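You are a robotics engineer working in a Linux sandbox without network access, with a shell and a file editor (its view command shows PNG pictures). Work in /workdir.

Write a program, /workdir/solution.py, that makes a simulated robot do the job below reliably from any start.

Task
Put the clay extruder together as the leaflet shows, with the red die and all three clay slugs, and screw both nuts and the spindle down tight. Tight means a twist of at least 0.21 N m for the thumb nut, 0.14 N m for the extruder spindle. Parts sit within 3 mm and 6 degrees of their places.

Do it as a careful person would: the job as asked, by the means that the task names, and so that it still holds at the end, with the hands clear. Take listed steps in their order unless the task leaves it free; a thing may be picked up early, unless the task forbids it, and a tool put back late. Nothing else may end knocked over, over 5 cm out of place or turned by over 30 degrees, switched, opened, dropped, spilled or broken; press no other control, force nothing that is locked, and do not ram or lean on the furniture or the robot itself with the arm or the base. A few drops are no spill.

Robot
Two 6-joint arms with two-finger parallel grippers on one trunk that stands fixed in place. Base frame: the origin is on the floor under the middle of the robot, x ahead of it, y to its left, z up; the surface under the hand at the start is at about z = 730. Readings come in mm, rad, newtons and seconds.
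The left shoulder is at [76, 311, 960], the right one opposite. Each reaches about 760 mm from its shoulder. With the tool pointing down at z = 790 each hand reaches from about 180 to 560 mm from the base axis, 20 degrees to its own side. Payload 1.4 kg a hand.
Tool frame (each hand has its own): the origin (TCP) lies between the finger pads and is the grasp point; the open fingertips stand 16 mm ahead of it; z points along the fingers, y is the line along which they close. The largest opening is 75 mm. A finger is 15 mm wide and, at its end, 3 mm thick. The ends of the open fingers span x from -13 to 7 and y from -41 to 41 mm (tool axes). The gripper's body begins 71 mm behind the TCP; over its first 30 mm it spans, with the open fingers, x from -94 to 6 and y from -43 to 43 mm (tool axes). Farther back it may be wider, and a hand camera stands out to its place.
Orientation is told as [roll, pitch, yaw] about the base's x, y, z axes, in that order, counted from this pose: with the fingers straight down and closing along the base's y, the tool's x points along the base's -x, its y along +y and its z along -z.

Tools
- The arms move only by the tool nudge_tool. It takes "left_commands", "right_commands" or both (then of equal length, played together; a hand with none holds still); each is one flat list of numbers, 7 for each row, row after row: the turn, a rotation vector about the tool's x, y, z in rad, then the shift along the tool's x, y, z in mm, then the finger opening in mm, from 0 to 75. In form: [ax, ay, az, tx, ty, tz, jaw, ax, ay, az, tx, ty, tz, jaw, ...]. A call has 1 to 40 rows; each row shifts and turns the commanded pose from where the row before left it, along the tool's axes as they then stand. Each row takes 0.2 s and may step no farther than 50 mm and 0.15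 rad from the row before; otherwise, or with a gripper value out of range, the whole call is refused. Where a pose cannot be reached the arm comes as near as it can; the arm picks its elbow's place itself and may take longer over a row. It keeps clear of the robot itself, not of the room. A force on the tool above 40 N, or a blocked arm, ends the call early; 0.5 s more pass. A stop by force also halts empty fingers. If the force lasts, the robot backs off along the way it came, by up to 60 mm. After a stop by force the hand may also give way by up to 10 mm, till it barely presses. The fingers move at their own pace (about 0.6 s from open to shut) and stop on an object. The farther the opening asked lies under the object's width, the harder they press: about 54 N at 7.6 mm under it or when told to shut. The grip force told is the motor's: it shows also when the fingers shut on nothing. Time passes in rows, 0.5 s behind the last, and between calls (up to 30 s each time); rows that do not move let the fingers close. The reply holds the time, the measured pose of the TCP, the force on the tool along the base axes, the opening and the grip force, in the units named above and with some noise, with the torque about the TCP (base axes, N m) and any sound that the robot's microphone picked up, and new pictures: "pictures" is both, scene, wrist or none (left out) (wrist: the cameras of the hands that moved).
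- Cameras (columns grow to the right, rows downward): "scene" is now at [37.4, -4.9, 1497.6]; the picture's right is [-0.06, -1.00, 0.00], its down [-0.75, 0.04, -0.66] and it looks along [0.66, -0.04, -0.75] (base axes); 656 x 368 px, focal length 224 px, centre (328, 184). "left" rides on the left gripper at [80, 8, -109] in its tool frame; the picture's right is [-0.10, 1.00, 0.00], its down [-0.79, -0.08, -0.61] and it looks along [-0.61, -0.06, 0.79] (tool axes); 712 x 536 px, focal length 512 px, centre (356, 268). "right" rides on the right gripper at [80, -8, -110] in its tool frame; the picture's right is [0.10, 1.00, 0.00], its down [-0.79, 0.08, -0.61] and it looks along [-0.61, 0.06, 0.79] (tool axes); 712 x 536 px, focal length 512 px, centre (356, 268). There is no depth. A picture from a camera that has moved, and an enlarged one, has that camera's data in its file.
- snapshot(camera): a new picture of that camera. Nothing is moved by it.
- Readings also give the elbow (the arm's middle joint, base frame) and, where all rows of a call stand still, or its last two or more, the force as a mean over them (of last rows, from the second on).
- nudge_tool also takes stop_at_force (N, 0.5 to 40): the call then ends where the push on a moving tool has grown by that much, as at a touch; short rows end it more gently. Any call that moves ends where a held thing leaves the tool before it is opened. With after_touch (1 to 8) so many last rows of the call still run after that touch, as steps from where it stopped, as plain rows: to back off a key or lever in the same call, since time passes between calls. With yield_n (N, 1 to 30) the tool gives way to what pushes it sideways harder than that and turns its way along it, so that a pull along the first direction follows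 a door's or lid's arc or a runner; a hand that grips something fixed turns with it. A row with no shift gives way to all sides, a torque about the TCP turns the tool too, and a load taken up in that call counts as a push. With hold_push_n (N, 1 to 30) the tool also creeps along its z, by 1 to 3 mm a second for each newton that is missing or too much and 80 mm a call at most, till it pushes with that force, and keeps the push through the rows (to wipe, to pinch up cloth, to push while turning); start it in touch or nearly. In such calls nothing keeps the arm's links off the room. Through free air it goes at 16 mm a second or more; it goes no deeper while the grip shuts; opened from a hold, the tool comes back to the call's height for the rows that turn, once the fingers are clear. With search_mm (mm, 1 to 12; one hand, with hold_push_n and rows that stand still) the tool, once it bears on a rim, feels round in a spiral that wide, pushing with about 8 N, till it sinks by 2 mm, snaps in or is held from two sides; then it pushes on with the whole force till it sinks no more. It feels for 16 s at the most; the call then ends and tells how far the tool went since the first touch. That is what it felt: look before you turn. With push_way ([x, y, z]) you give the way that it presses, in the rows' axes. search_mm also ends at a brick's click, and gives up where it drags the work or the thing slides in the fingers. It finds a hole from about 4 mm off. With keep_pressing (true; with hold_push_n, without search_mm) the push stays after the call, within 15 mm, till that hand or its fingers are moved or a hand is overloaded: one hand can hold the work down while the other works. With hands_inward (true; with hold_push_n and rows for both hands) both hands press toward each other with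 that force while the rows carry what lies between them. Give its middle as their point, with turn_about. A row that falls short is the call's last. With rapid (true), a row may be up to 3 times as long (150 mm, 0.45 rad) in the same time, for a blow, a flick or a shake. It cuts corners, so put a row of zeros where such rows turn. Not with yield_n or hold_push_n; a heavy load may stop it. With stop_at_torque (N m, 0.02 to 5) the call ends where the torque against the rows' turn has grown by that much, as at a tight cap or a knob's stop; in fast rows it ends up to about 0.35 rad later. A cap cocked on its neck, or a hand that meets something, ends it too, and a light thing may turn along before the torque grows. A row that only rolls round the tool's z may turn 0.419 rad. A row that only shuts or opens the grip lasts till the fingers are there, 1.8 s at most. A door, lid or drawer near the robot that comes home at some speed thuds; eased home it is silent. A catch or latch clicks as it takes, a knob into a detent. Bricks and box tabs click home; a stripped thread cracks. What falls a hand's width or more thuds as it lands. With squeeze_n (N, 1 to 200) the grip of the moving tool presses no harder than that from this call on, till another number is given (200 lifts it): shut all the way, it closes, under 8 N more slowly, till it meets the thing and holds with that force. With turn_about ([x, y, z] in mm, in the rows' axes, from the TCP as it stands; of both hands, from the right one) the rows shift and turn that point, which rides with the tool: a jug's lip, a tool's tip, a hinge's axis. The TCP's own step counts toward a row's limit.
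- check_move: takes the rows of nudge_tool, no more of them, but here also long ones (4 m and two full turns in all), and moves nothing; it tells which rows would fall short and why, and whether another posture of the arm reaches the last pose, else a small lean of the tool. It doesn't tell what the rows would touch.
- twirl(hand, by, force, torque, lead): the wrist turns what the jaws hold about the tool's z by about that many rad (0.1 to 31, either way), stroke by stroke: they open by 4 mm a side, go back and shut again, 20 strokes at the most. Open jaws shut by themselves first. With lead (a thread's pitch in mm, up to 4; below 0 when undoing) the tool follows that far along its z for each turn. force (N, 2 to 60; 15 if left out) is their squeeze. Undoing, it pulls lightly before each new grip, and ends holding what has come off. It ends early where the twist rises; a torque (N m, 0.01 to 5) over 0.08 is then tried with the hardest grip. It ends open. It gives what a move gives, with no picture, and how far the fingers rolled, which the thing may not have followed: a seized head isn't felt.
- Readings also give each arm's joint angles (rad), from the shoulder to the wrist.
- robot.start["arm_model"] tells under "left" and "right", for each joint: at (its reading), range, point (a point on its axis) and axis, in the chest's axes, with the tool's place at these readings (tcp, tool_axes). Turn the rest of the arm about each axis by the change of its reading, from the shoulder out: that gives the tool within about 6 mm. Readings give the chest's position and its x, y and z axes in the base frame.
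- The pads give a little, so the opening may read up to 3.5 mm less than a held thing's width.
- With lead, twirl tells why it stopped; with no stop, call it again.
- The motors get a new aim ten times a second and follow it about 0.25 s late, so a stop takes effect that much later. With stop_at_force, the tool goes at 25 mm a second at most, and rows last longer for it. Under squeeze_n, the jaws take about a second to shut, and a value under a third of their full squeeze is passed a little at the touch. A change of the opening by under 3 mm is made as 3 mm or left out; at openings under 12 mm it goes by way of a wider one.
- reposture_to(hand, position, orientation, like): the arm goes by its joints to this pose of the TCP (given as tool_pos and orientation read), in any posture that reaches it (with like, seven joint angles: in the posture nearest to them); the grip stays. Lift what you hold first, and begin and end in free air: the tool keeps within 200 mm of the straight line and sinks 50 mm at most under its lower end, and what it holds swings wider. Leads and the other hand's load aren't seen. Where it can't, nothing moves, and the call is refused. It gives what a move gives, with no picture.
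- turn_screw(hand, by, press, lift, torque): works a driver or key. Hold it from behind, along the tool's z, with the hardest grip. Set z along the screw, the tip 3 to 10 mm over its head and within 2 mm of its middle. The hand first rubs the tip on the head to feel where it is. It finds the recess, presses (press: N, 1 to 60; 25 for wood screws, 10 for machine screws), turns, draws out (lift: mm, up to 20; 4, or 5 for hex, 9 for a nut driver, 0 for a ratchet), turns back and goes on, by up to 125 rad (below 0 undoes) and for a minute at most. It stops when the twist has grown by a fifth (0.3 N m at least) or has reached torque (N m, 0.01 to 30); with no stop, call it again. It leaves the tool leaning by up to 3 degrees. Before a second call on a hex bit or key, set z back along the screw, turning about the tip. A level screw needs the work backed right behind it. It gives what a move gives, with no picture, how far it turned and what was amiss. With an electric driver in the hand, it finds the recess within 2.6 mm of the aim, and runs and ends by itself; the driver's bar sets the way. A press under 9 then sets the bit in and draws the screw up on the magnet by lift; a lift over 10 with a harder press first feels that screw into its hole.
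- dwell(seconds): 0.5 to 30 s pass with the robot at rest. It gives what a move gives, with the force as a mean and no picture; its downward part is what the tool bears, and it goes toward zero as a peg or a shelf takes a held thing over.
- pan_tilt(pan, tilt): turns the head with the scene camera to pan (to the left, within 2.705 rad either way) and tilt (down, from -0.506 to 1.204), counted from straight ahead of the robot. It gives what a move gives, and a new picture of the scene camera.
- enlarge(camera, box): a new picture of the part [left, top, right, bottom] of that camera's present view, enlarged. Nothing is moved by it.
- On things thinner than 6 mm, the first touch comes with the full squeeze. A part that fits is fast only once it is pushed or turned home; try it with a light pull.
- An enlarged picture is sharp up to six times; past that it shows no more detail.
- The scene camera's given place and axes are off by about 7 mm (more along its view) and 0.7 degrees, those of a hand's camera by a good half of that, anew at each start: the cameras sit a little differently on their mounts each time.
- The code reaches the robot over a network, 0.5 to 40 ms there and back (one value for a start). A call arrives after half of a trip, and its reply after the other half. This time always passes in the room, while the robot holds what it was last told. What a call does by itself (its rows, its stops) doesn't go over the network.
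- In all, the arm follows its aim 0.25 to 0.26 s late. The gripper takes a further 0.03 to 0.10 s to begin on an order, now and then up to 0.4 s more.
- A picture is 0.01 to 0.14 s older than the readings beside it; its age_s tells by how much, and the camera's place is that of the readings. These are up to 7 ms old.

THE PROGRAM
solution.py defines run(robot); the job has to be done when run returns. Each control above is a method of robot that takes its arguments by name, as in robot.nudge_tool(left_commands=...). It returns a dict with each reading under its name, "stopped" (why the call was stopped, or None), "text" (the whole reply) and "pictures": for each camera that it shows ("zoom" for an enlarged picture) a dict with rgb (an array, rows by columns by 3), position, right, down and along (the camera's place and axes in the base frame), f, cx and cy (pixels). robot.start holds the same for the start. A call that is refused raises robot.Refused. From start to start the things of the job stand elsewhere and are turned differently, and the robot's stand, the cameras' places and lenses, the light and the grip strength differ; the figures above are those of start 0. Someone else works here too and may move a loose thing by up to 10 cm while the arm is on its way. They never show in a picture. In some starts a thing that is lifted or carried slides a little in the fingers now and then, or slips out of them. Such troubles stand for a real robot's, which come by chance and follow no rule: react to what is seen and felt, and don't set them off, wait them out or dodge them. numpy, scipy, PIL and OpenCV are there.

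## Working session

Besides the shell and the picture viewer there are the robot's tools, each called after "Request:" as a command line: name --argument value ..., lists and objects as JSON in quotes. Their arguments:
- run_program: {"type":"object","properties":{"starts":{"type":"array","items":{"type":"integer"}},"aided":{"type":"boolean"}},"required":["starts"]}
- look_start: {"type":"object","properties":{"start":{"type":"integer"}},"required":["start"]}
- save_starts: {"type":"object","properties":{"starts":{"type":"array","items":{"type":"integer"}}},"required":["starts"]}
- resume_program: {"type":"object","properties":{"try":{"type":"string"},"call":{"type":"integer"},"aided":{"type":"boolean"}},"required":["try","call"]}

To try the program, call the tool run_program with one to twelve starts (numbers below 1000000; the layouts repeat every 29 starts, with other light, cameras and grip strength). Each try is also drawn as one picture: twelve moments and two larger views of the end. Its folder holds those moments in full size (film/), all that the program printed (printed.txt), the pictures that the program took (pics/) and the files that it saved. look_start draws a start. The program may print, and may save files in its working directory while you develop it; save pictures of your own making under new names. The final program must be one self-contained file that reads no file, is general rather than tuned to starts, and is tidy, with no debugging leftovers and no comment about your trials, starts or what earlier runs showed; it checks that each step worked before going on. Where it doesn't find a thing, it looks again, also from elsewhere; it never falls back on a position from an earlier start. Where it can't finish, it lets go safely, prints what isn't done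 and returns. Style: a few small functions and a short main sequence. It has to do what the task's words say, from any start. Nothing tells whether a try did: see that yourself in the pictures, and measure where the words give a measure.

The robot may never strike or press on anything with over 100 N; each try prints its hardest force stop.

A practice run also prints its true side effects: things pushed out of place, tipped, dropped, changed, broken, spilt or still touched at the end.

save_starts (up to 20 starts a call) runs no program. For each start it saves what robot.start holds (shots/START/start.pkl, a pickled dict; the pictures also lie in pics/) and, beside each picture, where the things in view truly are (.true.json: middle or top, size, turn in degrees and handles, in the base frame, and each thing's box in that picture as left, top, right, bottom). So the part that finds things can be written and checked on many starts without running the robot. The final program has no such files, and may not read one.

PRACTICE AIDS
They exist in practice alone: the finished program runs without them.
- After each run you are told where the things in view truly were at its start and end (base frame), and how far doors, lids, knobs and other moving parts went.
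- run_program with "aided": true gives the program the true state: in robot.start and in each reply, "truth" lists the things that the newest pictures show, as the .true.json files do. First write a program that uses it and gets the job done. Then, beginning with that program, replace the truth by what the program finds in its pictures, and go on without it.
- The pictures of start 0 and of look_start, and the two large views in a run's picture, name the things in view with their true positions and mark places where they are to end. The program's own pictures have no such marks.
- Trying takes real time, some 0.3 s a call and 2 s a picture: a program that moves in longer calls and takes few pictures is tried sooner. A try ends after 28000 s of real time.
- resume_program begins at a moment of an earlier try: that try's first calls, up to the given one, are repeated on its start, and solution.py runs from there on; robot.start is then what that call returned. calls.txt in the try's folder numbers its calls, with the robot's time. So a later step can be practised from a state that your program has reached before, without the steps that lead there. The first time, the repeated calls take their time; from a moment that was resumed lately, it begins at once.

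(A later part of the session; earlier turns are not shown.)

View /tmp/m.png

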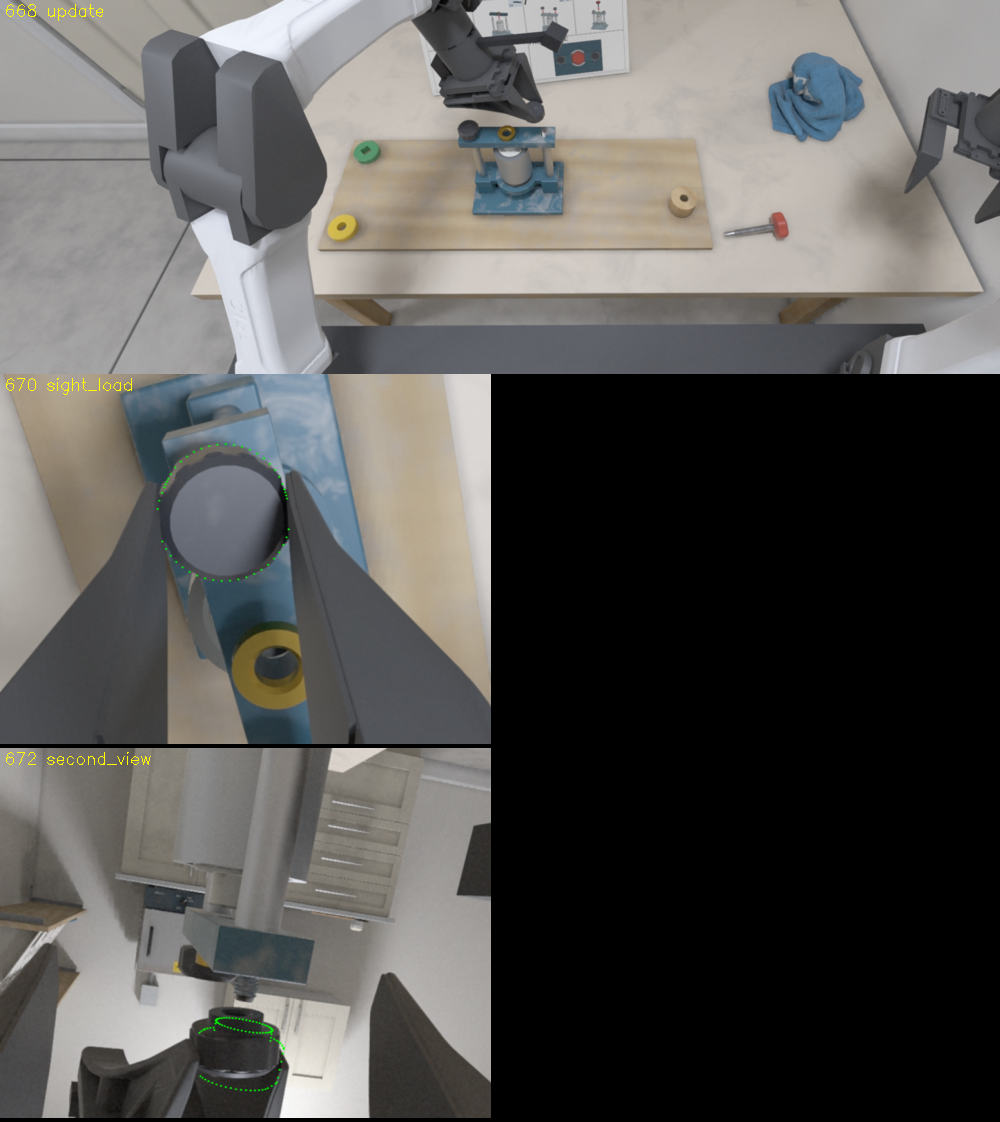

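```bash
cd /workdir && wc -l src/*.py && cat src/plan.py src/job.py
```

```text
  264 src/arm.py
  113 src/calib.py
  280 src/geom.py
  332 src/job.py
   51 src/kin.py
   71 src/main.py
  126 src/plan.py
   99 src/screw.py
  317 src/survey.py
  198 src/vision.py
 1851 total
from survey import *


# ---------------------------------------------------------------- choosing grips

Grip = collections.namedtuple("Grip", "width lowest squeeze")  # lowest: the fingertips' height over the part's foot
GRIPS = {"die": Grip(46, 5.5, 30), "barrel": Grip(55, 58, 40), "slug": Grip(38, 10, 6), "piston": Grip(22, 11, 30),
         "yoke": Grip(30, 2.5, 40), "nut": Grip(29, 4, 30), "spindle": Grip(45, 84, 200)}
PAD = pose((0, 0, 9))  # the middle of the fingertips' pads
PITCHES = np.r_[-90:-40:10, -40:-20:5, -20:40:10, 40:60:5, 60:101:10] * DEG
BACKS = ((0, 4), (12, 7), (30, 10), (55, 12), (85, 12), (120, 12))  # mm back from a grip, and the gap wanted there
LOOK_FROM = 55  # mm back from a grip
Way = collections.namedtuple("Way", "merit grip back")
Choice = collections.namedtuple("Choice", "merit arm part way grips")  # grips: those that the way to take a part allows later


def grip_poses(kind, pitch, yaw, shallower=0.0):
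    """Tool poses in a part's axes: the fingers close across its axis, and lean against it by the pitch."""
    height = GRIPS[kind].lowest + shallower + 6.5 * (abs(np.cos(pitch)) + abs(np.sin(pitch)))
    return turn(Z, yaw, np.multiply.outer(height, Z)) @ turn(Y, -pitch) @ pose(axes=DOWN) @ inv(PAD)


def spins(kind):
    """The turns about its axis that a part doesn't mind."""
    return np.arange(0, 360, 180 if kind == "yoke" else 10) * DEG


def grip_table(kind, makeshift):
    """The grips of a part; those of one row differ only by a spin. Makeshift ones will only do to move it about."""
    rows = [(pitch, 0.0, shallower) for shallower in (0, 2.5) for pitch in PITCHES]
    if makeshift and kind == "yoke":
        rows += [(pitch, yaw * DEG, 13.0) for pitch in PITCHES[::2] for yaw in range(15, 180, 15)]  # by the bush
    pitch, yaw, shallower = np.array(rows).T[..., None]
    return grip_poses(kind, pitch, yaw + spins(kind), shallower)


def rolled(grips, angle):
    """The grips, tipped so that the pads don't meet the part squarely; it comes square as they shut."""
    pads = (grips @ PAD)[..., :3, 3]
    return turn(np.cross(grips[..., :3, 1], Z), angle, pads) @ pose(-pads) @ grips


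def backed(tool, distance):
    return tool @ pose((0, 0, -distance))


def ways_out(arm, tools, opening, least, ignore=(), limit=0.2):
    """For each tool pose: how easily (0 to 1) the open hand backs out of it, and how far it must go to be clear."""
    merit, back, live = np.ones(len(tools)), np.zeros(len(tools)), np.arange(len(tools))
    for distance, wanted in BACKS:
        q = arm.joints(backed(tools[live], distance))
        merit[live] = np.minimum(merit[live], joint_room(q) / 0.2)
        live, q = live[merit[live] > limit], q[merit[live] > limit]
        if not len(live):
            break
        gaps = arm.clearance(q, opening, ignore=ignore, enough=18.0)
        merit[live], back[live] = np.minimum(merit[live], gaps / wanted), distance
        live = live[(merit[live] > limit) & ((gaps < 18) | (distance < least))]
    merit[live] = 0
    return np.where(merit > limit, merit, 0), back


def best_ways(arm, kind, place, grips, opening, least, ignore=(), hover=0.0):
    """For each row of grips, the best one for a part at this place."""
    tools = (place @ grips).reshape(-1, 4, 4)
    merit, back = ways_out(arm, tools, opening, least, ignore)
    if hover:
        good = np.flatnonzero(merit)
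        above, further = ways_out(arm, shifted(tools[good], hover * Z), GRIPS[kind].width, least, ignore)
        merit[good], back[good] = np.minimum(merit[good], above), np.maximum(back[good], further)
    ease = 0.1 * np.minimum(joint_room(arm.joints(tools)), 0.8) - 0.03 * abs(arm.joints(tools)[:, 5])
    merit, back = (merit + (merit > 0) * ease).reshape(grips.shape[:2]), back.reshape(grips.shape[:2])
    return [Way(merit[row, i], grips[row, i], back[row, i]) for row, i in enumerate(merit.argmax(1))]


def takes(world, part, makeshift=False):
    """The ways in which the arms can take a part, with a good view of it."""
    grips, found = grip_table(part.kind, makeshift), []
    leaning = part.kind in ROUND and tilt(part.pose) > 12 * DEG
    for arm, roll in itertools.product(world.arms, (0, -14, 14) if leaning else (0,)):
        ways = best_ways(arm, part.kind, part.pose, rolled(grips, roll * DEG), GRIPS[part.kind].width + 14, LOOK_FROM, [arm.other])
        for row in np.flatnonzero([way.merit for way in ways]):
            sight = Sight(arm.lens, arm.camera_at(arm.joints(backed(part.pose @ ways[row].grip, LOOK_FROM))), [])
            shown = visible_edges(sight, [part], world.all_but(part))[2].sum() / visible_edges(sight, [part], [])[2].sum()
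            merit = ways[row].merit * min(shown / 0.7, 1) * (0.9 if row >= len(PITCHES) else 1) * (0.75 if roll else 1)
            found.append(Choice(merit, arm, part, ways[row], grips[row]))
    return found


def choose(choices, goal, hover):
    """The best way to take a part, so that it can be put at the goal with the same grip."""
    found = [Choice(0.0, None, None, None, None)]
    for (arm, part), group in itertools.groupby(choices, key=lambda choice: (choice.arm, choice.part)):
        group = list(group)
        puts = best_ways(arm, part.kind, goal, np.array([c.grips for c in group]), GRIPS[part.kind].width + 4, 30, [part, arm.other], hover)
        found += [c._replace(merit=0.7 * min(c.merit, put.merit) + 0.15 * (c.merit + put.merit)) for c, put in zip(group, puts) if put.merit]
    return max(found, key=lambda choice: choice.merit)


def free_rests(world, kind, ignore=(), count=1000):
    """Poses, drawn at random, at which a part would lie on the board well clear of other things."""
    rng, board, shape = world.rng, world.one("board"), SHAPES[kind]
    axes = turn(Z, rng.uniform(0, 2 * np.pi, count)) @ turn(X, 78 * DEG * (kind == "spindle"))
    spots = apply(board.pose, rng.uniform([-300, -90, PLATE], [300, 90, PLATE], (count, 3)))
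    rests = pose(spots) @ axes @ pose(-shape.middle)
    points = apply(rests, shape.points[::5])
    rests[:, 2, 3] += spots[:, 2] - points[..., 2].min(1)
    on_board = (abs(apply(inv(board.pose), points.reshape(-1, 3))[:, :2]).reshape(count, -1, 2) < [320, 100]).all((1, 2))
    gaps = clearance([(shape, rests)], standing(world.all_but(*ignore)), count)
    order = np.argsort(norm(spots[:, :2] - [400, 0]) / 8 - gaps + rng.normal(0, 10, count))
    return rests[order[(on_board & (gaps > 20))[order]]]


def choose_relay(world, part, goal, hover):
    """A place to put a part down, from which it is easier to take to the goal, and the choice that gets it there."""
    home, choices, found = part.pose, takes(world, part, makeshift=True), (0.0, None, None)
    for rest in free_rests(world, part.kind, [part])[:40]:
        first = choose(choices, rest, 15)
        if first.merit > found[0] + 0.05:
            part.pose = rest
            merit = min(first.merit, choose(takes(world, part), goal, hover).merit + 0.1)
            part.pose = home
            found = max(found, (merit, first, rest), key=lambda f: f[0])
        if found[0] > 0.8:
            break
    return found
from plan import *


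# ---------------------------------------------------------------- taking, carrying and putting down

def apart(A, B):
    """How far two poses are apart, in mm and in degrees."""
    step = gap(A, B)
    return np.array([norm(step[:3]), norm(step[3:]) / DEG])


def see_load(arm, view):
    """Corrects where the load sits in the fingers. Tells whether it shows there."""
    held, pad, axes = arm.held, (arm.tool @ PAD)[:3, 3], arm.tool[:3, :3]
    found = fit([view], [held], spread_of([2.5, 0.5, 2.5], [0.7, 4, 0.7], axes), arm.world.things, pivot=pad)
    if found.score < 0.7:
        wide = fit([view], [held], spread_of([6, 1, 6], [3, 15, 3], axes), arm.world.things, pivot=pad)
        found = wide if wide.score > found.score + 0.1 else found
    log('  load', round(found.score, 2), gap(pose(pad), found.move @ pose(pad)) @ np.kron(np.eye(2), axes) / [1, 1, 1, DEG, DEG, DEG])
    if found.score > 0.35:
        arm.load.pose = inv(arm.tool) @ found.move @ held.pose
    return found.score > 0.35


def look_at(arm, part):
    """Corrects a loose part's pose by a close picture."""
    world = arm.world
    score, seen = close_fit(world, arm.view(part.points, 25), part)
    if score < 0.42:
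        world.things.remove(part)
        world.mirages.append(part)
        raise Trouble(f"the {part.kind} isn't where it was")
    part.pose = twin(part.kind, seen, part.pose)


def inspect(world, part):
    """Sends a hand to where its camera has a good view of a loose part."""
    choices = [(arm, q) for arm in world.arms for q in viewpoints(arm, part.middle, 170, 280, 30, 500, steepest=-0.6)[:20]]
    if choices:
        arm, q = max(choices, key=lambda c: visible_edges(c[0].sight(c[1]), [part], world.all_but(part))[2].sum())
        arm.other.park()
        arm.set_jaw(OPEN)
        arm.travel(q, margin=30)
        look_at(arm, part)
        log('  inspected', versus(world, part))


def approach(arm, part, way):
    """Brings the open hand before a part and looks again. Tells whether all is as planned."""
    world, planned, opening = arm.world, part.at(part.pose), GRIPS[part.kind].width + 14
    arm.other.park()
    arm.set_jaw(opening)
    arm.travel(arm.joints(backed(part.pose @ way.grip, way.back)))
    if way.back > LOOK_FROM:
        arm.glide(backed(part.pose @ way.grip, LOOK_FROM), 10)
    look_at(arm, part)
    before = world.things
    update(world, known=[part])
    moved = set(world.things) - set(before)
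    log('  seen', versus(world, part), 'shift', part.middle - planned.middle, apart(part.pose, planned.pose), 'moved', [t.kind for t in moved])
    if moved and not ways_out(arm, (planned.pose @ way.grip)[None], opening, LOOK_FROM, [part])[0][0]:
        return False
    return norm(part.middle - planned.middle) < 10 and apart(part.pose, planned.pose)[1] < 8


def pinched(T):
    """A part's pose in the tool's axes, once the pads have squared and centred it."""
    T = motion(np.r_[0, 0, 0, rotvec(swing(T[:3, 2], T[:3, 2] * [1, 0, 1]))], PAD[:3, 3]) @ T
    return shifted(T, -T[1, 3] * Y)


def grasp(arm, part, way):
    """Shuts the fingers on a part that they stand before, and lifts it."""
    grip, tool = GRIPS[part.kind], part.pose @ way.grip
    arm.glide(backed(tool, 12))
    arm.glide(tool, 4)
    arm.settle(tool)
    log('  miss', gap(arm.tool, tool)[:3])
    arm.set_jaw(0, squeeze_n=grip.squeeze)
    if not -7 < arm.opening - grip.width < 3:
        raise Trouble(f"the fingers didn't close on the {part.kind}")
    arm.world.things.remove(part)
    arm.load = Thing(part.kind, pinched(inv(arm.tool) @ part.pose), resting=False)
    arm.glide(shifted(arm.tool, 30 * Z), 6)
    if not see_load(arm, arm.view(arm.held.points, 15)):
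        raise Trouble(f"the {part.kind} isn't in the fingers as it should be")
    log('  held', versus(arm.world, arm.held))


def tool_for(arm, place, like):
    """The tool pose near the given one that holds the load at a place."""
    return twin(arm.load.kind, place, like @ arm.load.pose) @ inv(arm.load.pose)


def way_to(arm, place, hover):
    """The best way to put the load at a place, as it sits in the fingers now."""
    grips = turn(Z, spins(arm.load.kind)) @ inv(arm.load.pose)
    return best_ways(arm, arm.load.kind, shifted(place, 2 * Z), grips[None], arm.opening + 5, 30, [arm.other], hover - 2)[0]


def carry(arm, place, hover):
    """Carries the load to before a place, and watches for it sliding. Gives the way to put it there."""
    for _ in range(3):
        way, before = way_to(arm, place, hover), arm.load.pose
        if not way.merit:
            raise Trouble(f"the {arm.load.kind} can't be put there with this grip")
        arm.travel(arm.joints(backed(shifted(place @ way.grip, hover * Z), way.back)))
        see_load(arm, arm.view(arm.held.points, 15))
        if (apart(before, arm.load.pose) < [5, 4]).all():
            break
    return way._replace(grip=inv(place) @ tool_for(arm, place, place @ way.grip))


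def let_go(arm, back):
    """Opens the fingers and backs off. Gives the part that they held."""
    part, here = Thing(arm.load.kind, arm.held.pose), arm.tool
    arm.load = None
    arm.world.things.append(part)
    arm.set_jaw(arm.opening + 6)
    arm.glide(backed(here, back), 6)
    return part


def put_down(arm, rest):
    """Lays the load on the board."""
    way = carry(arm, rest, 15)
    arm.glide(shifted(rest @ way.grip, 15 * Z), 8)
    arm.glide(shifted(rest @ way.grip, -Z), 3)
    let_go(arm, way.back)


def fetch(world, kind, goal, hover):
    """Takes a part with a grip that lets it be put at the goal, if need be by way of another place. Gives the arm."""
    inspected = []
    for _ in range(8):
        parts = [t for t in world.things if t.kind == kind and t.resting]
        if not parts:
            raise Trouble(f"the {kind} isn't to be found")
        choice, rest = choose([take for part in parts for take in takes(world, part)], goal, hover), None
        if choice.merit < 0.45 and (unsure := [part for part in parts if part not in inspected]):
            inspect(world, unsure[0])
            inspected.append(unsure[0])
            continue
        if choice.merit < 0.45:
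            merit, *relay = max((choose_relay(world, part, goal, hover) for part in parts), key=lambda f: f[0])
            log('  relay', choice.merit, merit)
            choice, rest = relay if merit > choice.merit + 0.15 else (choice, None)
        if not choice.arm:
            raise Trouble(f"no hand can take the {kind}")
        log('FETCH', versus(world, choice.part), choice.arm.name, round(choice.merit, 2), choice.way.back, 'pitch', round(np.arctan2(-choice.way.grip[2, 0], -choice.way.grip[2, 2]) / DEG), 'roll', round(choice.way.grip[2, 1] / DEG), rest is not None and rest[:3, 3])
        inspected.append(choice.part)
        if approach(choice.arm, choice.part, choice.way):
            grasp(choice.arm, choice.part, choice.way)
            if rest is None:
                return choice.arm
            put_down(choice.arm, rest)
            survey(world, [kind], looks=3)
    raise Trouble(f"the {kind} can't be got hold of")


def withdraw(arm):
    """Gets a hand out from among the things, and its load onto the board."""
    arm.set_jaw(0 if arm.load else max(arm.jaw, arm.opening + 6))
    if arm.clearance(arm.q[None], load=arm.load, enough=20)[0] < 15:
        back = -arm.tool[:3, 2]
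        paths = [arm.joints(shifted(arm.tool, np.outer(range(4, 41, 4), unit(way)))) for way in (Z, back, Z + back)]
        arm.drive(max(paths, key=lambda q: min(arm.clearance(q, load=arm.load).min(), 100 * joint_room(q).min())))
    if arm.load:
        arm.other.park()
        rests = free_rests(arm.world, arm.load.kind)[:25]
        put_down(arm, max(rests, key=lambda rest: min(way_to(arm, rest, 15).merit, 1)))


# ---------------------------------------------------------------- mounting a part on the stand

def near_points(things, place, radius):
    points = np.concatenate([t.points for t in things])
    return points[norm(points - place) < radius]


def telling(sight, things, others, direction, place, radius):
    """How well the edges that a camera sees near a place show a shift in this direction."""
    points, tangents, weights = visible_edges(sight, things, others)
    across = unit(np.cross(tangents, points - sight.eye)) @ direction
    return (weights * across ** 2 * (norm(points - place) < radius)).sum()


def watch(arm, part, seat, depth):
    """Sends a free hand to where its camera best sees a part shift against its seat in the direction depth."""
    world, foot = arm.world, part.pose[:3, 3]
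    group = [t for t in mounted(world) if t is not part]
    loose = standing(world.all_but(part, *group))
    if arm.jaw < OPEN:
        arm.park()
        arm.set_jaw(OPEN)
    choices = np.r_[[arm.q], viewpoints(arm, (foot + seat) / 2, 200, 380, 35)]
    lines = arm.camera_at(choices)[:, :3, 3] - foot
    promise = 2 * norm(np.cross(unit(lines), depth)) - norm(lines) / 1000 - norm((choices - arm.q) * TRAVEL) / 3000

    def worth(i):
        sight = arm.sight(choices[i])
        seen = min(telling(sight, [part], group + loose, depth, foot, 60), telling(sight, group, loose + [part], depth, seat, 70))
        return promise[i] + np.log(min(seen, 60) + 0.1) + 0.3 * (i == 0)

    chosen = max([0, *np.argsort(-promise)[:120:3]], key=worth)
    log('  watch', len(choices), chosen, round(promise[chosen], 2), round(np.exp(worth(chosen) - promise[chosen])), lines[chosen])
    if chosen:
        arm.travel(choices[chosen], margin=30)


def anchor(world, view, part, place):
    """Corrects a picture's camera pose by the stand, leaving a part aside. Tells whether enough of the stand shows."""
    group, spread = [t for t in mounted(world) if t is not part], spread_of(2, 0.4)
    found = fit([view], group, spread, [part, *world.all_but(part, *group)], pivot=place)
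    doubt = np.linalg.eigvalsh(inv(found.firmness + inv(spread) ** 2)[:3, :3]) ** 0.5
    log('  anchor', view.owner.name, round(found.score, 2), gap(pose(place), found.move @ pose(place)) / [1, 1, 1, DEG, DEG, DEG], doubt)
    if found.score < 0.45 or doubt[1] > 0.5:
        return False
    view.move(inv(found.move))
    return True


def second_view(arm, first, part, seat):
    """Two pictures of a part at its seat from different sides, both tied to the stand; the first one is on offer."""
    world = arm.world
    views = [first] if anchor(world, first, part, seat) else []
    for _ in range(4):
        watch(arm.other, part, seat, unit(seat - (views or [first])[-1].eye))
        view = arm.other.view(np.r_[part.points, near_points(mounted(world), seat, 70)])
        if anchor(world, view, part, seat):
            views.append(view)
        if len(views) == 2:
            return views
    raise Trouble("the stand isn't where it was")


def sight_load(arm, seat):
    """Where the load truly is against the stand."""
    world = arm.world
    view = arm.view(np.r_[arm.held.points, near_points(mounted(world), seat[:3, 3], 70)])
    see_load(arm, view)
    views = second_view(arm, view, arm.held, seat[:3, 3])
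    tool = view.pose @ inv(arm.mount)
    pad, held = (tool @ PAD)[:3, 3], arm.load.at(tool @ arm.load.pose)
    found = fit(views, [held], spread_of(2, [0.7, 2, 0.7], tool[:3, :3]), world.things, pivot=pad)
    log('  load2', round(found.score, 2), gap(pose(pad), found.move @ pose(pad)) @ np.kron(np.eye(2), tool[:3, :3]) / [1, 1, 1, DEG, DEG, DEG], 'OFF', offset(held.kind, seat, found.move @ held.pose), true_off(world, held.kind, seat))
    if found.score < 0.4:
        raise Trouble(f"the {held.kind} isn't in the fingers as it should be")
    return found.move @ held.pose


def sight_part(arm, part):
    """How well a part on the stand shows at its pose, and where it truly is."""
    world, seat = arm.world, part.pose[:3, 3]
    views = second_view(arm, arm.view(np.r_[part.points, near_points(mounted(world), seat, 70)]), part, seat)
    found = fit(views, [part], spread_of(1.5, [2, 2, 20 if part.kind == "spindle" else 1]), world.all_but(part))
    log('  part', round(found.score, 2), 'OFF', offset(part.kind, part.pose, found.move @ part.pose), true_off(world, part.kind, part.pose))
    return found.score, found.move @ part.pose


def offset(kind, seat, seen):
    """How far a part is beside its seat and over it (mm), and how far it is turned from it (degrees)."""
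    step = gap(twin(kind, seat, seen), seen)
    return np.array([norm(step[:2]), step[2], norm(step[3:]) / DEG])


def line_up(arm, seat, hover):
    """Gets the load right over its seat. Gives the tool pose at which it will sit there."""
    for _ in range(3):
        seen = sight_load(arm, seat)
        tool = twin(arm.load.kind, seat, seen) @ inv(seen) @ arm.tool
        if (offset(arm.load.kind, seat, seen)[::2] < [3, 2]).all():
            break
        arm.glide(shifted(tool, hover * Z), 4)
    return tool


def lower(arm, tool, step, feeling):
    """Lowers the load into its seat. Where it is caught on the rim, it stops, or feels round for the way in."""
    def height():
        log('  lower', gap(tool, arm.tool) / [1, 1, 1, DEG, DEG, DEG], arm.reading("wrist_force"))
        return gap(tool, arm.tool)[2]

    for attempt in range(4):
        if attempt == 0 or norm(gap(tool, arm.tool)[:2]) > 0.7:
            arm.glide(shifted(tool, (step.depth + 2) * Z), 2)
            height()
    arm.glide(shifted(tool, (step.depth - 6) * Z), 1.5)
    if height() > step.depth - 1.5 and feeling:
        arm.play(np.zeros((2, 6)), hold_push_n=5, search_mm=3, push_way=(-arm.told[2, :3]).tolist())
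        arm.aim = arm.told
    if height() < step.depth - 1.5 and step.depth > 6:
        arm.glide(shifted(arm.aimed, (-(0 if step.fall else 3) - gap(tool, arm.aimed)[2]) * Z), 2, touching=True)
    arm.glide(shifted(arm.aimed, np.clip(height() - gap(tool, arm.aimed)[2] - 1.5, 0, 5) * Z), touching=True)


def insert(arm, seat, step):
    """Puts the hovering load into its seat."""
    for attempt in range(5):
        tool = line_up(arm, seat, step.hover)
        lower(arm, tool, step, feeling=attempt > 0 and not step.fall)
        off = offset(step.kind, seat, sight_load(arm, seat))
        if (off < [2, min(step.depth - 1.2, 3), 3.5]).all():
            return
        arm.glide(shifted(arm.aimed, (step.hover - gap(tool, arm.aimed)[2]) * Z), 3, touching=True)
    raise Trouble(f"the {step.kind} doesn't go into its place")


def mount(world, step):
    """Takes a part and puts it in its place on the stand."""
    def seat():
        return world.one("stand").pose @ pose((step.x, 0, step.z))

    survey(world, [step.kind], looks=0 if any(t.kind == step.kind and t.resting for t in world.things) else 8)
    arm = fetch(world, step.kind, seat(), step.hover)
    checkpoint(world, 'taken')
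    planned = seat()
    way = carry(arm, planned, step.hover)
    update(world)
    if (apart(planned, seat()) > [4, 3]).any():
        raise Trouble("the stand has been moved")
    arm.glide(shifted(seat() @ way.grip, step.hover * Z), 8)
    insert(arm, seat(), step)
    part = let_go(arm, way.back)
    part.pose, part.resting = twin(step.kind, seat(), part.pose), False
    score, seen = sight_part(arm, part)
    if step.fall and score < 0.65:
        part.pose = shifted(part.pose, -step.fall * Z)
    elif step.fall or score < 0.4 or (offset(step.kind, seat(), seen) > [2, 1.8, 4]).any():
        part.resting = True
        part.pose = close_fit(world, arm.view(part.points, 25), part)[1]
        raise Trouble(f"the {step.kind} doesn't sit in its place")
```

```bash
cd /workdir && cat src/screw.py src/main.py src/arm.py
```

```text
from job import *


# ---------------------------------------------------------------- screwing a part down

Thread = collections.namedtuple("Thread", "lead length torque")  # mm a turn, mm from first bite to tight, N m to stop at
THREADS = {"nut": Thread(1.25, 7.5, 0.4), "spindle": Thread(2.0, 12.5, 0.3)}
STROKE_GAP = 13  # how much wider than the knob the fingers open between strokes


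class Arc:
    """The hand's way round a knob, with the arm's errors along it."""

    def __init__(self, arm, part, pitch, yaws, entry):
        self.arm, self.part, self.pitch, self.yaws, self.entry = arm, part, pitch, yaws, entry
        self.errors = np.zeros((3, 6))

    def tools(self, index=slice(None), drop=0.0):
        place, share = shifted(self.part.pose, -drop * Z), np.linspace(0, 2, len(self.yaws))
        errors = np.column_stack([np.interp(share, range(3), column) for column in self.errors.T])
        return (motion(errors, place[:3, 3]) @ place @ grip_poses(self.part.kind, self.pitch, self.yaws))[index]

    @property
    def here(self):
        return np.argmin(norm(gap(self.tools(), self.arm.tool)[:, 3:]))

    def sweep(self, end, drop=0.0, stride=2, **options):
        index = np.linspace(self.here, end, abs(end - self.here) // stride + 2).round().astype(int)[1:]
        return self.arm.drive(self.arm.joints(self.tools(index, drop)), touching=True, **options)

    def error_here(self):
        """Looks at the arm's error at this posture, and at how far down the part has come."""
        world, part = self.arm.world, self.part
        view = self.arm.view(np.r_[part.points, near_points(mounted(world), part.pose[:3, 3], 90)])
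        anchor(world, view, part, part.middle)
        found = fit([view], [part], spread_of([0.7, 0.7, 1.5], [1, 1, 20 * (part.kind == "spindle")]), world.all_but(part))
        if found.score < 0.35:
            raise Trouble(f"the {part.kind} isn't on its thread")
        log('  knob', round(found.score, 2), gap(part.pose, found.move @ part.pose) / [1, 1, 1, DEG, DEG, DEG], round(part.pose[2, 3] - world.one('stand').pose[2, 3], 1), true_off(world, part.kind, part.pose))
        part.pose = shifted(part.pose, 0.5 * (apply(found.move, part.middle) - part.middle)[2] * Z)
        return gap(part.pose, self.arm.camera_at(self.arm.q) @ inv(view.pose) @ part.pose)


def longest_arc(world, part):
    """The arm, pitch and range of headings (clockwise) that give the longest stroke."""
    opening, best = GRIPS[part.kind].width + STROKE_GAP, (0, None)
    for arm, pitch in itertools.product(world.arms, np.arange(20, 81, 10) * DEG):
        yaws = heading(part.middle - shoulder(arm.side)) - heading(part.pose[:3, 0]) + np.arange(128, -129, -4) * DEG
        tools, free = part.pose @ grip_poses(part.kind, pitch, yaws), np.ones(len(yaws), bool)
        for drop in (0, THREADS[part.kind].length):
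            q = arm.joints(shifted(tools, -drop * Z))
            free &= joint_room(q) > 0.1
            free[free] = arm.clearance(q[free], opening, ignore=[part, arm.other], enough=10) > 2
        run = max(np.split(np.flatnonzero(free), np.flatnonzero(np.diff(np.flatnonzero(free)) > 1) + 1), key=len)
        if len(run) - pitch * 3 > max(best[0], 8):
            merit, back = ways_out(arm, tools[run], opening, 30, [arm.other])
            if merit.any():
                best = len(run) - pitch * 3, Arc(arm, part, pitch, yaws[run], (merit.argmax(), back[merit.argmax()]))
    if not best[1]:
        raise Trouble(f"no hand can turn the {part.kind}")
    return best[1]


def screw_down(world, part, step):
    """Turns a part that sits on its thread, stroke by stroke, until it is tight."""
    arc, thread = longest_arc(world, part), THREADS[part.kind]
    arm, last, opening, (entry, back) = arc.arm, len(arc.yaws) - 1, GRIPS[part.kind].width + STROKE_GAP, arc.entry
    log('ARC', arm.name, arc.pitch / DEG, last * 4, arc.entry)
    arm.other.park()
    arm.set_jaw(opening)
    arm.travel(arm.joints(backed(arc.tools(entry), back)))
    arc.errors[:] = arc.error_here()
    arm.glide(arc.tools(entry), 6)
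    for station in (2, 1):
        arc.sweep(station * last // 2)
        arc.errors[station] = arc.error_here()
    stops = 0
    for stroke in range(int(1.5 * thread.length / thread.lead * 90 / last) + 6):
        arc.sweep(0)
        change = arc.error_here() - arc.errors[0]
        arc.errors += change * (0.5 if stroke else np.eye(3, 1))
        log('  errors', arc.errors[:, :3].ravel())
        arm.glide(arc.tools(0))
        arm.set_jaw(0, squeeze_n=200 if stops else 22)
        whole = arc.sweep(last, drop=1.5, stride=1 if stops else 2, stop_at_torque=thread.torque if stops else 0.2)
        turned = arc.yaws[0] - arc.yaws[arc.here]
        arm.set_jaw(opening)
        part.pose = shifted(part.pose, -thread.lead * turned / (2 * np.pi) * Z)
        log('  STROKE', stroke, whole, turned / DEG)
        stops = 0 if whole else stops + 1
        if stops > 2 and turned < 15 * DEG:
            break
    arc.sweep(entry)
    arm.glide(backed(arm.tool, back), 6)
    part.pose = twin(part.kind, world.one("stand").pose @ pose((step.x, 0, step.z - thread.length)), part.pose)
    score, seen = sight_part(arm, part)
    if stops < 3 or score < 0.4 or offset(part.kind, part.pose, seen)[1] > 1.5:
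        part.pose = shifted(part.pose, (seen - part.pose)[2, 3] * Z)
        raise Trouble(f"the {part.kind} doesn't come tight")
from screw import *


# ---------------------------------------------------------------- the job

class Step(collections.namedtuple("Step", "name kind x z depth fall")):
    """A part is let go with its foot at x and z in the stand's axes, depth under the rim of its seat; a slug then falls."""

    @property
    def hover(self):
        return self.depth + 7


STEPS = [
    Step("red die", "die", 0, 53, 4, 0),
    Step("barrel", "barrel", 0, 57, 10, 0),
    Step("first slug", "slug", 0, 133, 8, 66),
    Step("second slug", "slug", 0, 133, 8, 44),
    Step("third slug", "slug", 0, 133, 8, 22),
    Step("piston", "piston", 0, 133, 8, 0),
    Step("yoke", "yoke", 0, 160, 24, 0),
    Step("first nut", "nut", POST_X, 181.5, 2.5, 0),
    Step("second nut", "nut", -POST_X, 181.5, 2.5, 0),
    Step("spindle", "spindle", 0, 169, 11, 0),
]


def do_step(world, step):
    """Mounts the step's part, unless it is on the stand already, and screws it down if it has a thread."""
    if len(mounted(world)) <= STEPS.index(step) + 1:
        mount(world, step)
        checkpoint(world, 'mounted')
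    if step.kind in THREADS:
        screw_down(world, mounted(world)[-1], step)


def persist(world, action, *arguments, tries=6):
    """Does something; when it goes wrong, clears the hands and starts over."""
    for attempt in range(tries):
        try:
            for arm in world.arms if attempt else ():
                withdraw(arm)
            return action(world, *arguments)
        except (Trouble, world.robot.Refused) as trouble:
            last = trouble
            log('TROUBLE', trouble); print(world.robot.n, str(trouble)[:100])
    raise Trouble(str(last))


def clear_hands(world):
    for arm in world.arms:
        arm.park()


def run(robot, world=None, first=0):
    todo = STEPS[first:]
    try:
        if not world:
            world = World(robot)
            persist(world, prepare)
        while todo:
            checkpoint(world, todo[0].name)
            persist(world, do_step, todo[0])
            todo.pop(0)
    except Trouble as trouble:
        print(f"Not done: {', '.join(step.name for step in todo)} ({trouble}).")
    try:
        persist(world, clear_hands)
    except Trouble as trouble:
        print(f"The hands aren't clear ({trouble}).")
    world.head.view(mounted(world)[0].points); print(report(world))
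from kin import *
from vision import *


# ---------------------------------------------------------------- the robot and what it knows of the room

OPEN = 75.0
TRAVEL = np.array([450.0, 450, 350, 220, 220, 130])  # about how far the hand moves for a rad of each joint


class World:
    """The robot's newest readings and the things around it."""

    def __init__(self, robot):
        self.robot, self.readings = robot, robot.start
        self.things, self.mirages = [Thing("table", pose((600, 0, TABLE_Z)))], []
        self.rng = np.random.default_rng(0)
        self.head, self.arms = Head(self), [Arm(self, "left", 1), Arm(self, "right", -1)]

    def call(self, control, **arguments):
        reply = getattr(self.robot, control)(**arguments)
        if "left_tool_pos" in reply:
            self.readings = reply
        return reply

    def one(self, kind):
        return next(t for t in self.things if t.kind == kind)

    def all_but(self, *things):
        return [t for t in self.things if t not in things]

    def robot_parts(self, without=None):
        return [part for arm in self.arms if arm is not without for part in arm.parts(arm.q)]

    def picture(self, camera, box):
        if box:
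            return self.call("enlarge", camera=camera, box=box)["pictures"]["zoom"]
        return self.call("snapshot", camera=camera)["pictures"][camera]


def clearance(parts, things, count, enough=60.0):
    """The least gap between the parts (shapes, each with a stack of count poses) and the things."""
    gaps = np.full(count, enough)
    for shape, poses in parts:
        middles = apply(poses, shape.middle[None])[:, 0]
        for thing in things:
            near = np.flatnonzero(thing.distance(middles) - shape.radius < np.where(gaps < -5, -np.inf, gaps))
            if len(near):
                centres, radii = shape.balls
                distance = thing.shape.distance(apply(inv(thing.pose) @ poses[near], centres))
                gaps[near] = np.minimum(gaps[near], (distance - radii).min(1))
    return gaps


class Head:
    """The scene camera."""
    ERRORS = np.r_[7, 7, 9, np.full(3, 0.7 * DEG)]
    BERTH = 20.0

    def __init__(self, world):
        self.world, self.errors, self.lens = world, np.zeros(6), world.readings["pictures"]["scene"]

    def camera_at(self, told, errors):
        return told @ motion(errors * self.ERRORS)

    def sight(self):
        return Sight(self.lens, self.camera_at(told_pose(self.lens), self.errors), self.world.robot_parts(), self.BERTH)

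    def view(self, points=None, margin=10):
        """A picture of everything, or a close one of some points."""
        picture = self.world.picture("scene", points is not None and self.sight().box(points, margin))
        return View(picture, self, told_pose(picture), self.world.robot_parts())

    def mosaic(self, points):
        """One sharp picture of a wide area, pieced together from enlargements."""
        self.lens = self.world.picture("scene", None)
        sight = self.sight()
        tile, (low, high) = sight.size // 4, np.reshape(sight.box(points, 0), (2, 2))
        counts = -((low - high) // tile)
        corner = np.clip((low + high - counts * tile) // 2, 0, sight.size - counts * tile)
        boxes = [corner + tile * [[i, j], [i + 1, j + 1]] for j in range(counts[1]) for i in range(counts[0])]
        pictures = [self.world.picture("scene", box.ravel().tolist()) for box in boxes]
        tiles = [exposed_like(p["rgb"], self.lens["rgb"][top:bottom, left:right]) for p, ((left, top), (right, bottom)) in zip(pictures, boxes)]
        picture = dict(pictures[0], rgb=np.vstack([np.hstack(row) for row in np.split(np.array(tiles), counts[1])]))
        return View(picture, self, told_pose(picture), self.world.robot_parts())


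class Arm:
    """One arm. Its poses are true ones: the errors of its base, joints and hand are allowed for."""
    ERRORS = np.r_[4, 4, 4, np.array([0.7, 1, 0.7, 1, 1, 1, 2, 2, 3]) * DEG, 2, 2, 2, np.full(3, DEG)]
    BERTH = 0.1

    def __init__(self, world, name, side):
        self.world, self.name, self.side, self.errors, self.load = world, name, side, np.zeros(18), None
        self.lens, self.jaw, self.aim = world.readings["pictures"][name], min(self.opening, OPEN), self.told
        self.mount = inv(self.told) @ told_pose(self.lens)

    @property
    def other(self):
        return next(arm for arm in self.world.arms if arm is not self)

    @property
    def held(self):
        return self.load.at(self.tool @ self.load.pose)

    def reading(self, what):
        return np.array(self.world.readings[f"{self.name}_{what}"], float)

    @property
    def opening(self):
        return float(self.reading("opening"))

    @property
    def told(self):
        return pose(self.reading("tool_pos"), Rotation.from_euler("xyz", self.reading("orientation")).as_matrix() @ DOWN)

    @property
    def q(self):
        return joints_for(self.side, self.told)

    @property
    def tool(self):
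        return self.links_at(self.q)[3]

    @property
    def aimed(self):
        return self.links_at(joints_for(self.side, self.aim))[3]

    def corrections(self, errors=None):
        e = (self.errors if errors is None else errors) * self.ERRORS
        return motion(e[..., :6], shoulder(self.side)), e[..., 6:12], motion(e[..., 12:])

    def links_at(self, q, errors=None):
        base, offsets, tip = self.corrections(errors)
        upper, fore, wrist, tool = links(self.side, q + offsets)
        return base @ upper, base @ fore, base @ wrist, base @ tool @ tip

    def joints(self, tool):
        base, offsets, tip = self.corrections()
        return joints_for(self.side, inv(base) @ tool @ inv(tip)) - offsets

    def camera_at(self, q, errors=None):
        return self.links_at(q, errors)[3] @ self.mount

    def parts(self, q):
        *limbs, tool = self.links_at(q)
        return [Thing("robot", T, shape) for shape, T in [*zip((UPPER_ARM, FOREARM, WRIST), limbs), *hand_parts(tool, self.opening)]]

    def sight(self, q):
        return Sight(self.lens, self.camera_at(q), self.parts(q) + self.world.robot_parts(without=self))

    def view(self, points=None, margin=10):
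        """A picture of everything, or a close one of some points."""
        picture = self.world.picture(self.name, points is not None and self.sight(self.q).box(points, margin))
        return View(picture, self, self.q, self.world.robot_parts())

    def clearance(self, q, opening=None, load=None, ignore=(), enough=60.0):
        """For a stack of joint angles: the least gap to the things and to the rest of the robot."""
        upper, fore, wrist, tool = self.links_at(q)
        hand = hand_parts(tool, self.opening if opening is None else opening) + ([(load.shape, tool @ load.pose)] if load else [])
        things = [TRUNK] + self.world.all_but(*ignore)
        if self.other not in ignore:
            things += self.other.parts(self.other.q) + ([self.other.held] if self.other.load else [])
        own = [(shape, inv(upper) @ T) for shape, T in hand]
        return np.minimum(clearance(hand + [(WRIST, wrist), (FOREARM, fore)], things, len(q), enough),
                          clearance(own, [Thing("robot", np.eye(4), UPPER_ARM)], len(q), enough))

    def play(self, rows, **options):
        """Plays rows of shifts and turns. Tells why they were cut short, if they were."""
        commands = np.insert(rows, 6, self.jaw, axis=1).ravel().tolist()
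        reply = self.world.call("nudge_tool", **{f"{self.name}_commands": commands}, **options)
        if self.load and self.opening < 12:
            kind, self.load, self.aim = self.load.kind, None, self.told
            raise Trouble(f"the {kind} slipped out of the fingers")
        return reply["stopped"] or "out of reach" in reply["text"] and "out of reach"

    def drive(self, path, touching=False, **stops):
        """Plays one row for each of these joint angles. Tells whether none of the stops came first.

        A free hand counts from where it stands, which takes up the sag of the joints; one that touches
        something counts from its last aim, so that its push doesn't pile up."""
        aims = np.r_[[self.aim if touching else self.told], links(self.side, np.asarray(path))[3]]
        while norm(gap(*aims[:2])[3:]) > 0.149:
            aims = np.insert(aims, 1, between(*aims[:2], 0.5), axis=0)
        steps = inv(aims[:-1]) @ aims[1:]
        rows = np.c_[rotvec(steps[:, :3, :3]), steps[:, :3, 3]]
        for first in range(0, len(rows), 40):
            if why := self.play(rows[first:first + 40], **stops):
                self.aim = self.told
                if not stops:
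                    raise Trouble(f"the {self.name} arm was stopped: {why}")
                return False
        self.aim = aims[-1]
        return True

    def glide(self, target, pace=12.0, touching=False):
        """Goes straight to the target, by pace mm a row."""
        start = self.aimed if touching else self.tool
        step = gap(start, target)
        count = int(max(norm(step[:3]), 200 * norm(step[3:])) / pace) + 1
        path = self.joints(between(start, target, np.arange(1, count + 1) / count))
        if joint_room(path).min() < -0.02:
            raise Trouble("the hand can't get there")
        self.drive(path, touching)

    def settle(self, target, within=1.0):
        """Takes up what the soft joints have left of a move."""
        for _ in range(3):
            miss = gap(self.tool, target)
            if max(norm(miss[:3]), 70 * norm(miss[3:])) < within:
                break
            self.glide(target)

    def set_jaw(self, opening, **options):
        self.jaw = float(np.clip(opening, 0, OPEN))
        self.play(np.zeros((1, 6)), **options)

    def route(self, goal, margin):
        """Corners of a way to these joint angles that keeps the margin, as far as its ends allow."""
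        ends = np.array([self.q, goal])
        end_gaps = self.clearance(ends, load=self.load) - 1

        def advance(a, b):
            """How far the straight way from a to b is free, and whether it is so all along."""
            q = np.linspace(a, b, int(norm((b - a) * TRAVEL) / 12) + 2)
            wanted = np.minimum((end_gaps + 0.1 * norm((q[:, None] - ends) * TRAVEL)).min(1), margin - 1)
            blocked = np.flatnonzero(self.clearance(q[1:], load=self.load, enough=margin) < wanted[1:])
            return (q[max(blocked[0] - 2, 0)], False) if len(blocked) else (b, True)

        def grow(tree, toward):
            branch = min(tree, key=lambda branch: norm((branch[-1] - toward) * TRAVEL))
            reached, whole = advance(branch[-1], toward)
            tree.append(branch + [reached])
            return whole

        rng, count, trees = self.world.rng, 500, ([[ends[0]]], [[ends[1]]])
        bases = self.links_at(np.linspace(*ends, 5)[rng.choice([0, 0, 1, 2, 3, 4, 4], count)])[3]
        moves = rng.normal([-40, 0, 90], [60, 50, 60], (count, 3)) * rng.uniform(0.2, 1.5, (count, 1))
        vias = self.joints(pose(moves) @ bases @ pose(axes=rot(rng.normal(size=(count, 3)) * 0.2)))
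        for turn_, via in enumerate([goal, *vias[joint_room(vias) > 0.05]]):
            grow(trees[turn_ % 2], via)
            if grow(trees[1 - turn_ % 2], trees[turn_ % 2][-1][-1]):
                corners, rest = [ends[0]], trees[0][-1][1:-1] + trees[1][-1][::-1]
                while rest:
                    far = next((i for i in range(len(rest) - 1, 0, -1) if advance(corners[-1], rest[i])[1]), 0)
                    corners, rest = corners + [rest[far]], rest[far + 1:]
                return corners
        raise Trouble("there is no free way for the arm")

    def travel(self, goal, margin=20.0):
        """Goes round the things to these joint angles."""
        corners, path = self.route(goal, margin), []
        for a, b in zip(corners, corners[1:]):
            tools = links(self.side, np.linspace(a, b, 11))[3]
            steps = gap(tools[:-1], tools[1:])
            count = int(10 * max(norm(steps[:, :3]).max() / 30, norm(steps[:, 3:]).max() / 0.12)) + 1
            path += [*np.linspace(a, b, count + 1)[1:], b]
        self.drive(path)

    def park(self):
        """Goes up and aside, out of the way of the head's view and of the other arm."""
        place = (270, 425 * self.side, 1000)
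        if norm(self.tool[:3, 3] - place) > 20:
            self.travel(self.joints(turn(Z, 30 * DEG * self.side, place) @ pose(axes=DOWN)))
```

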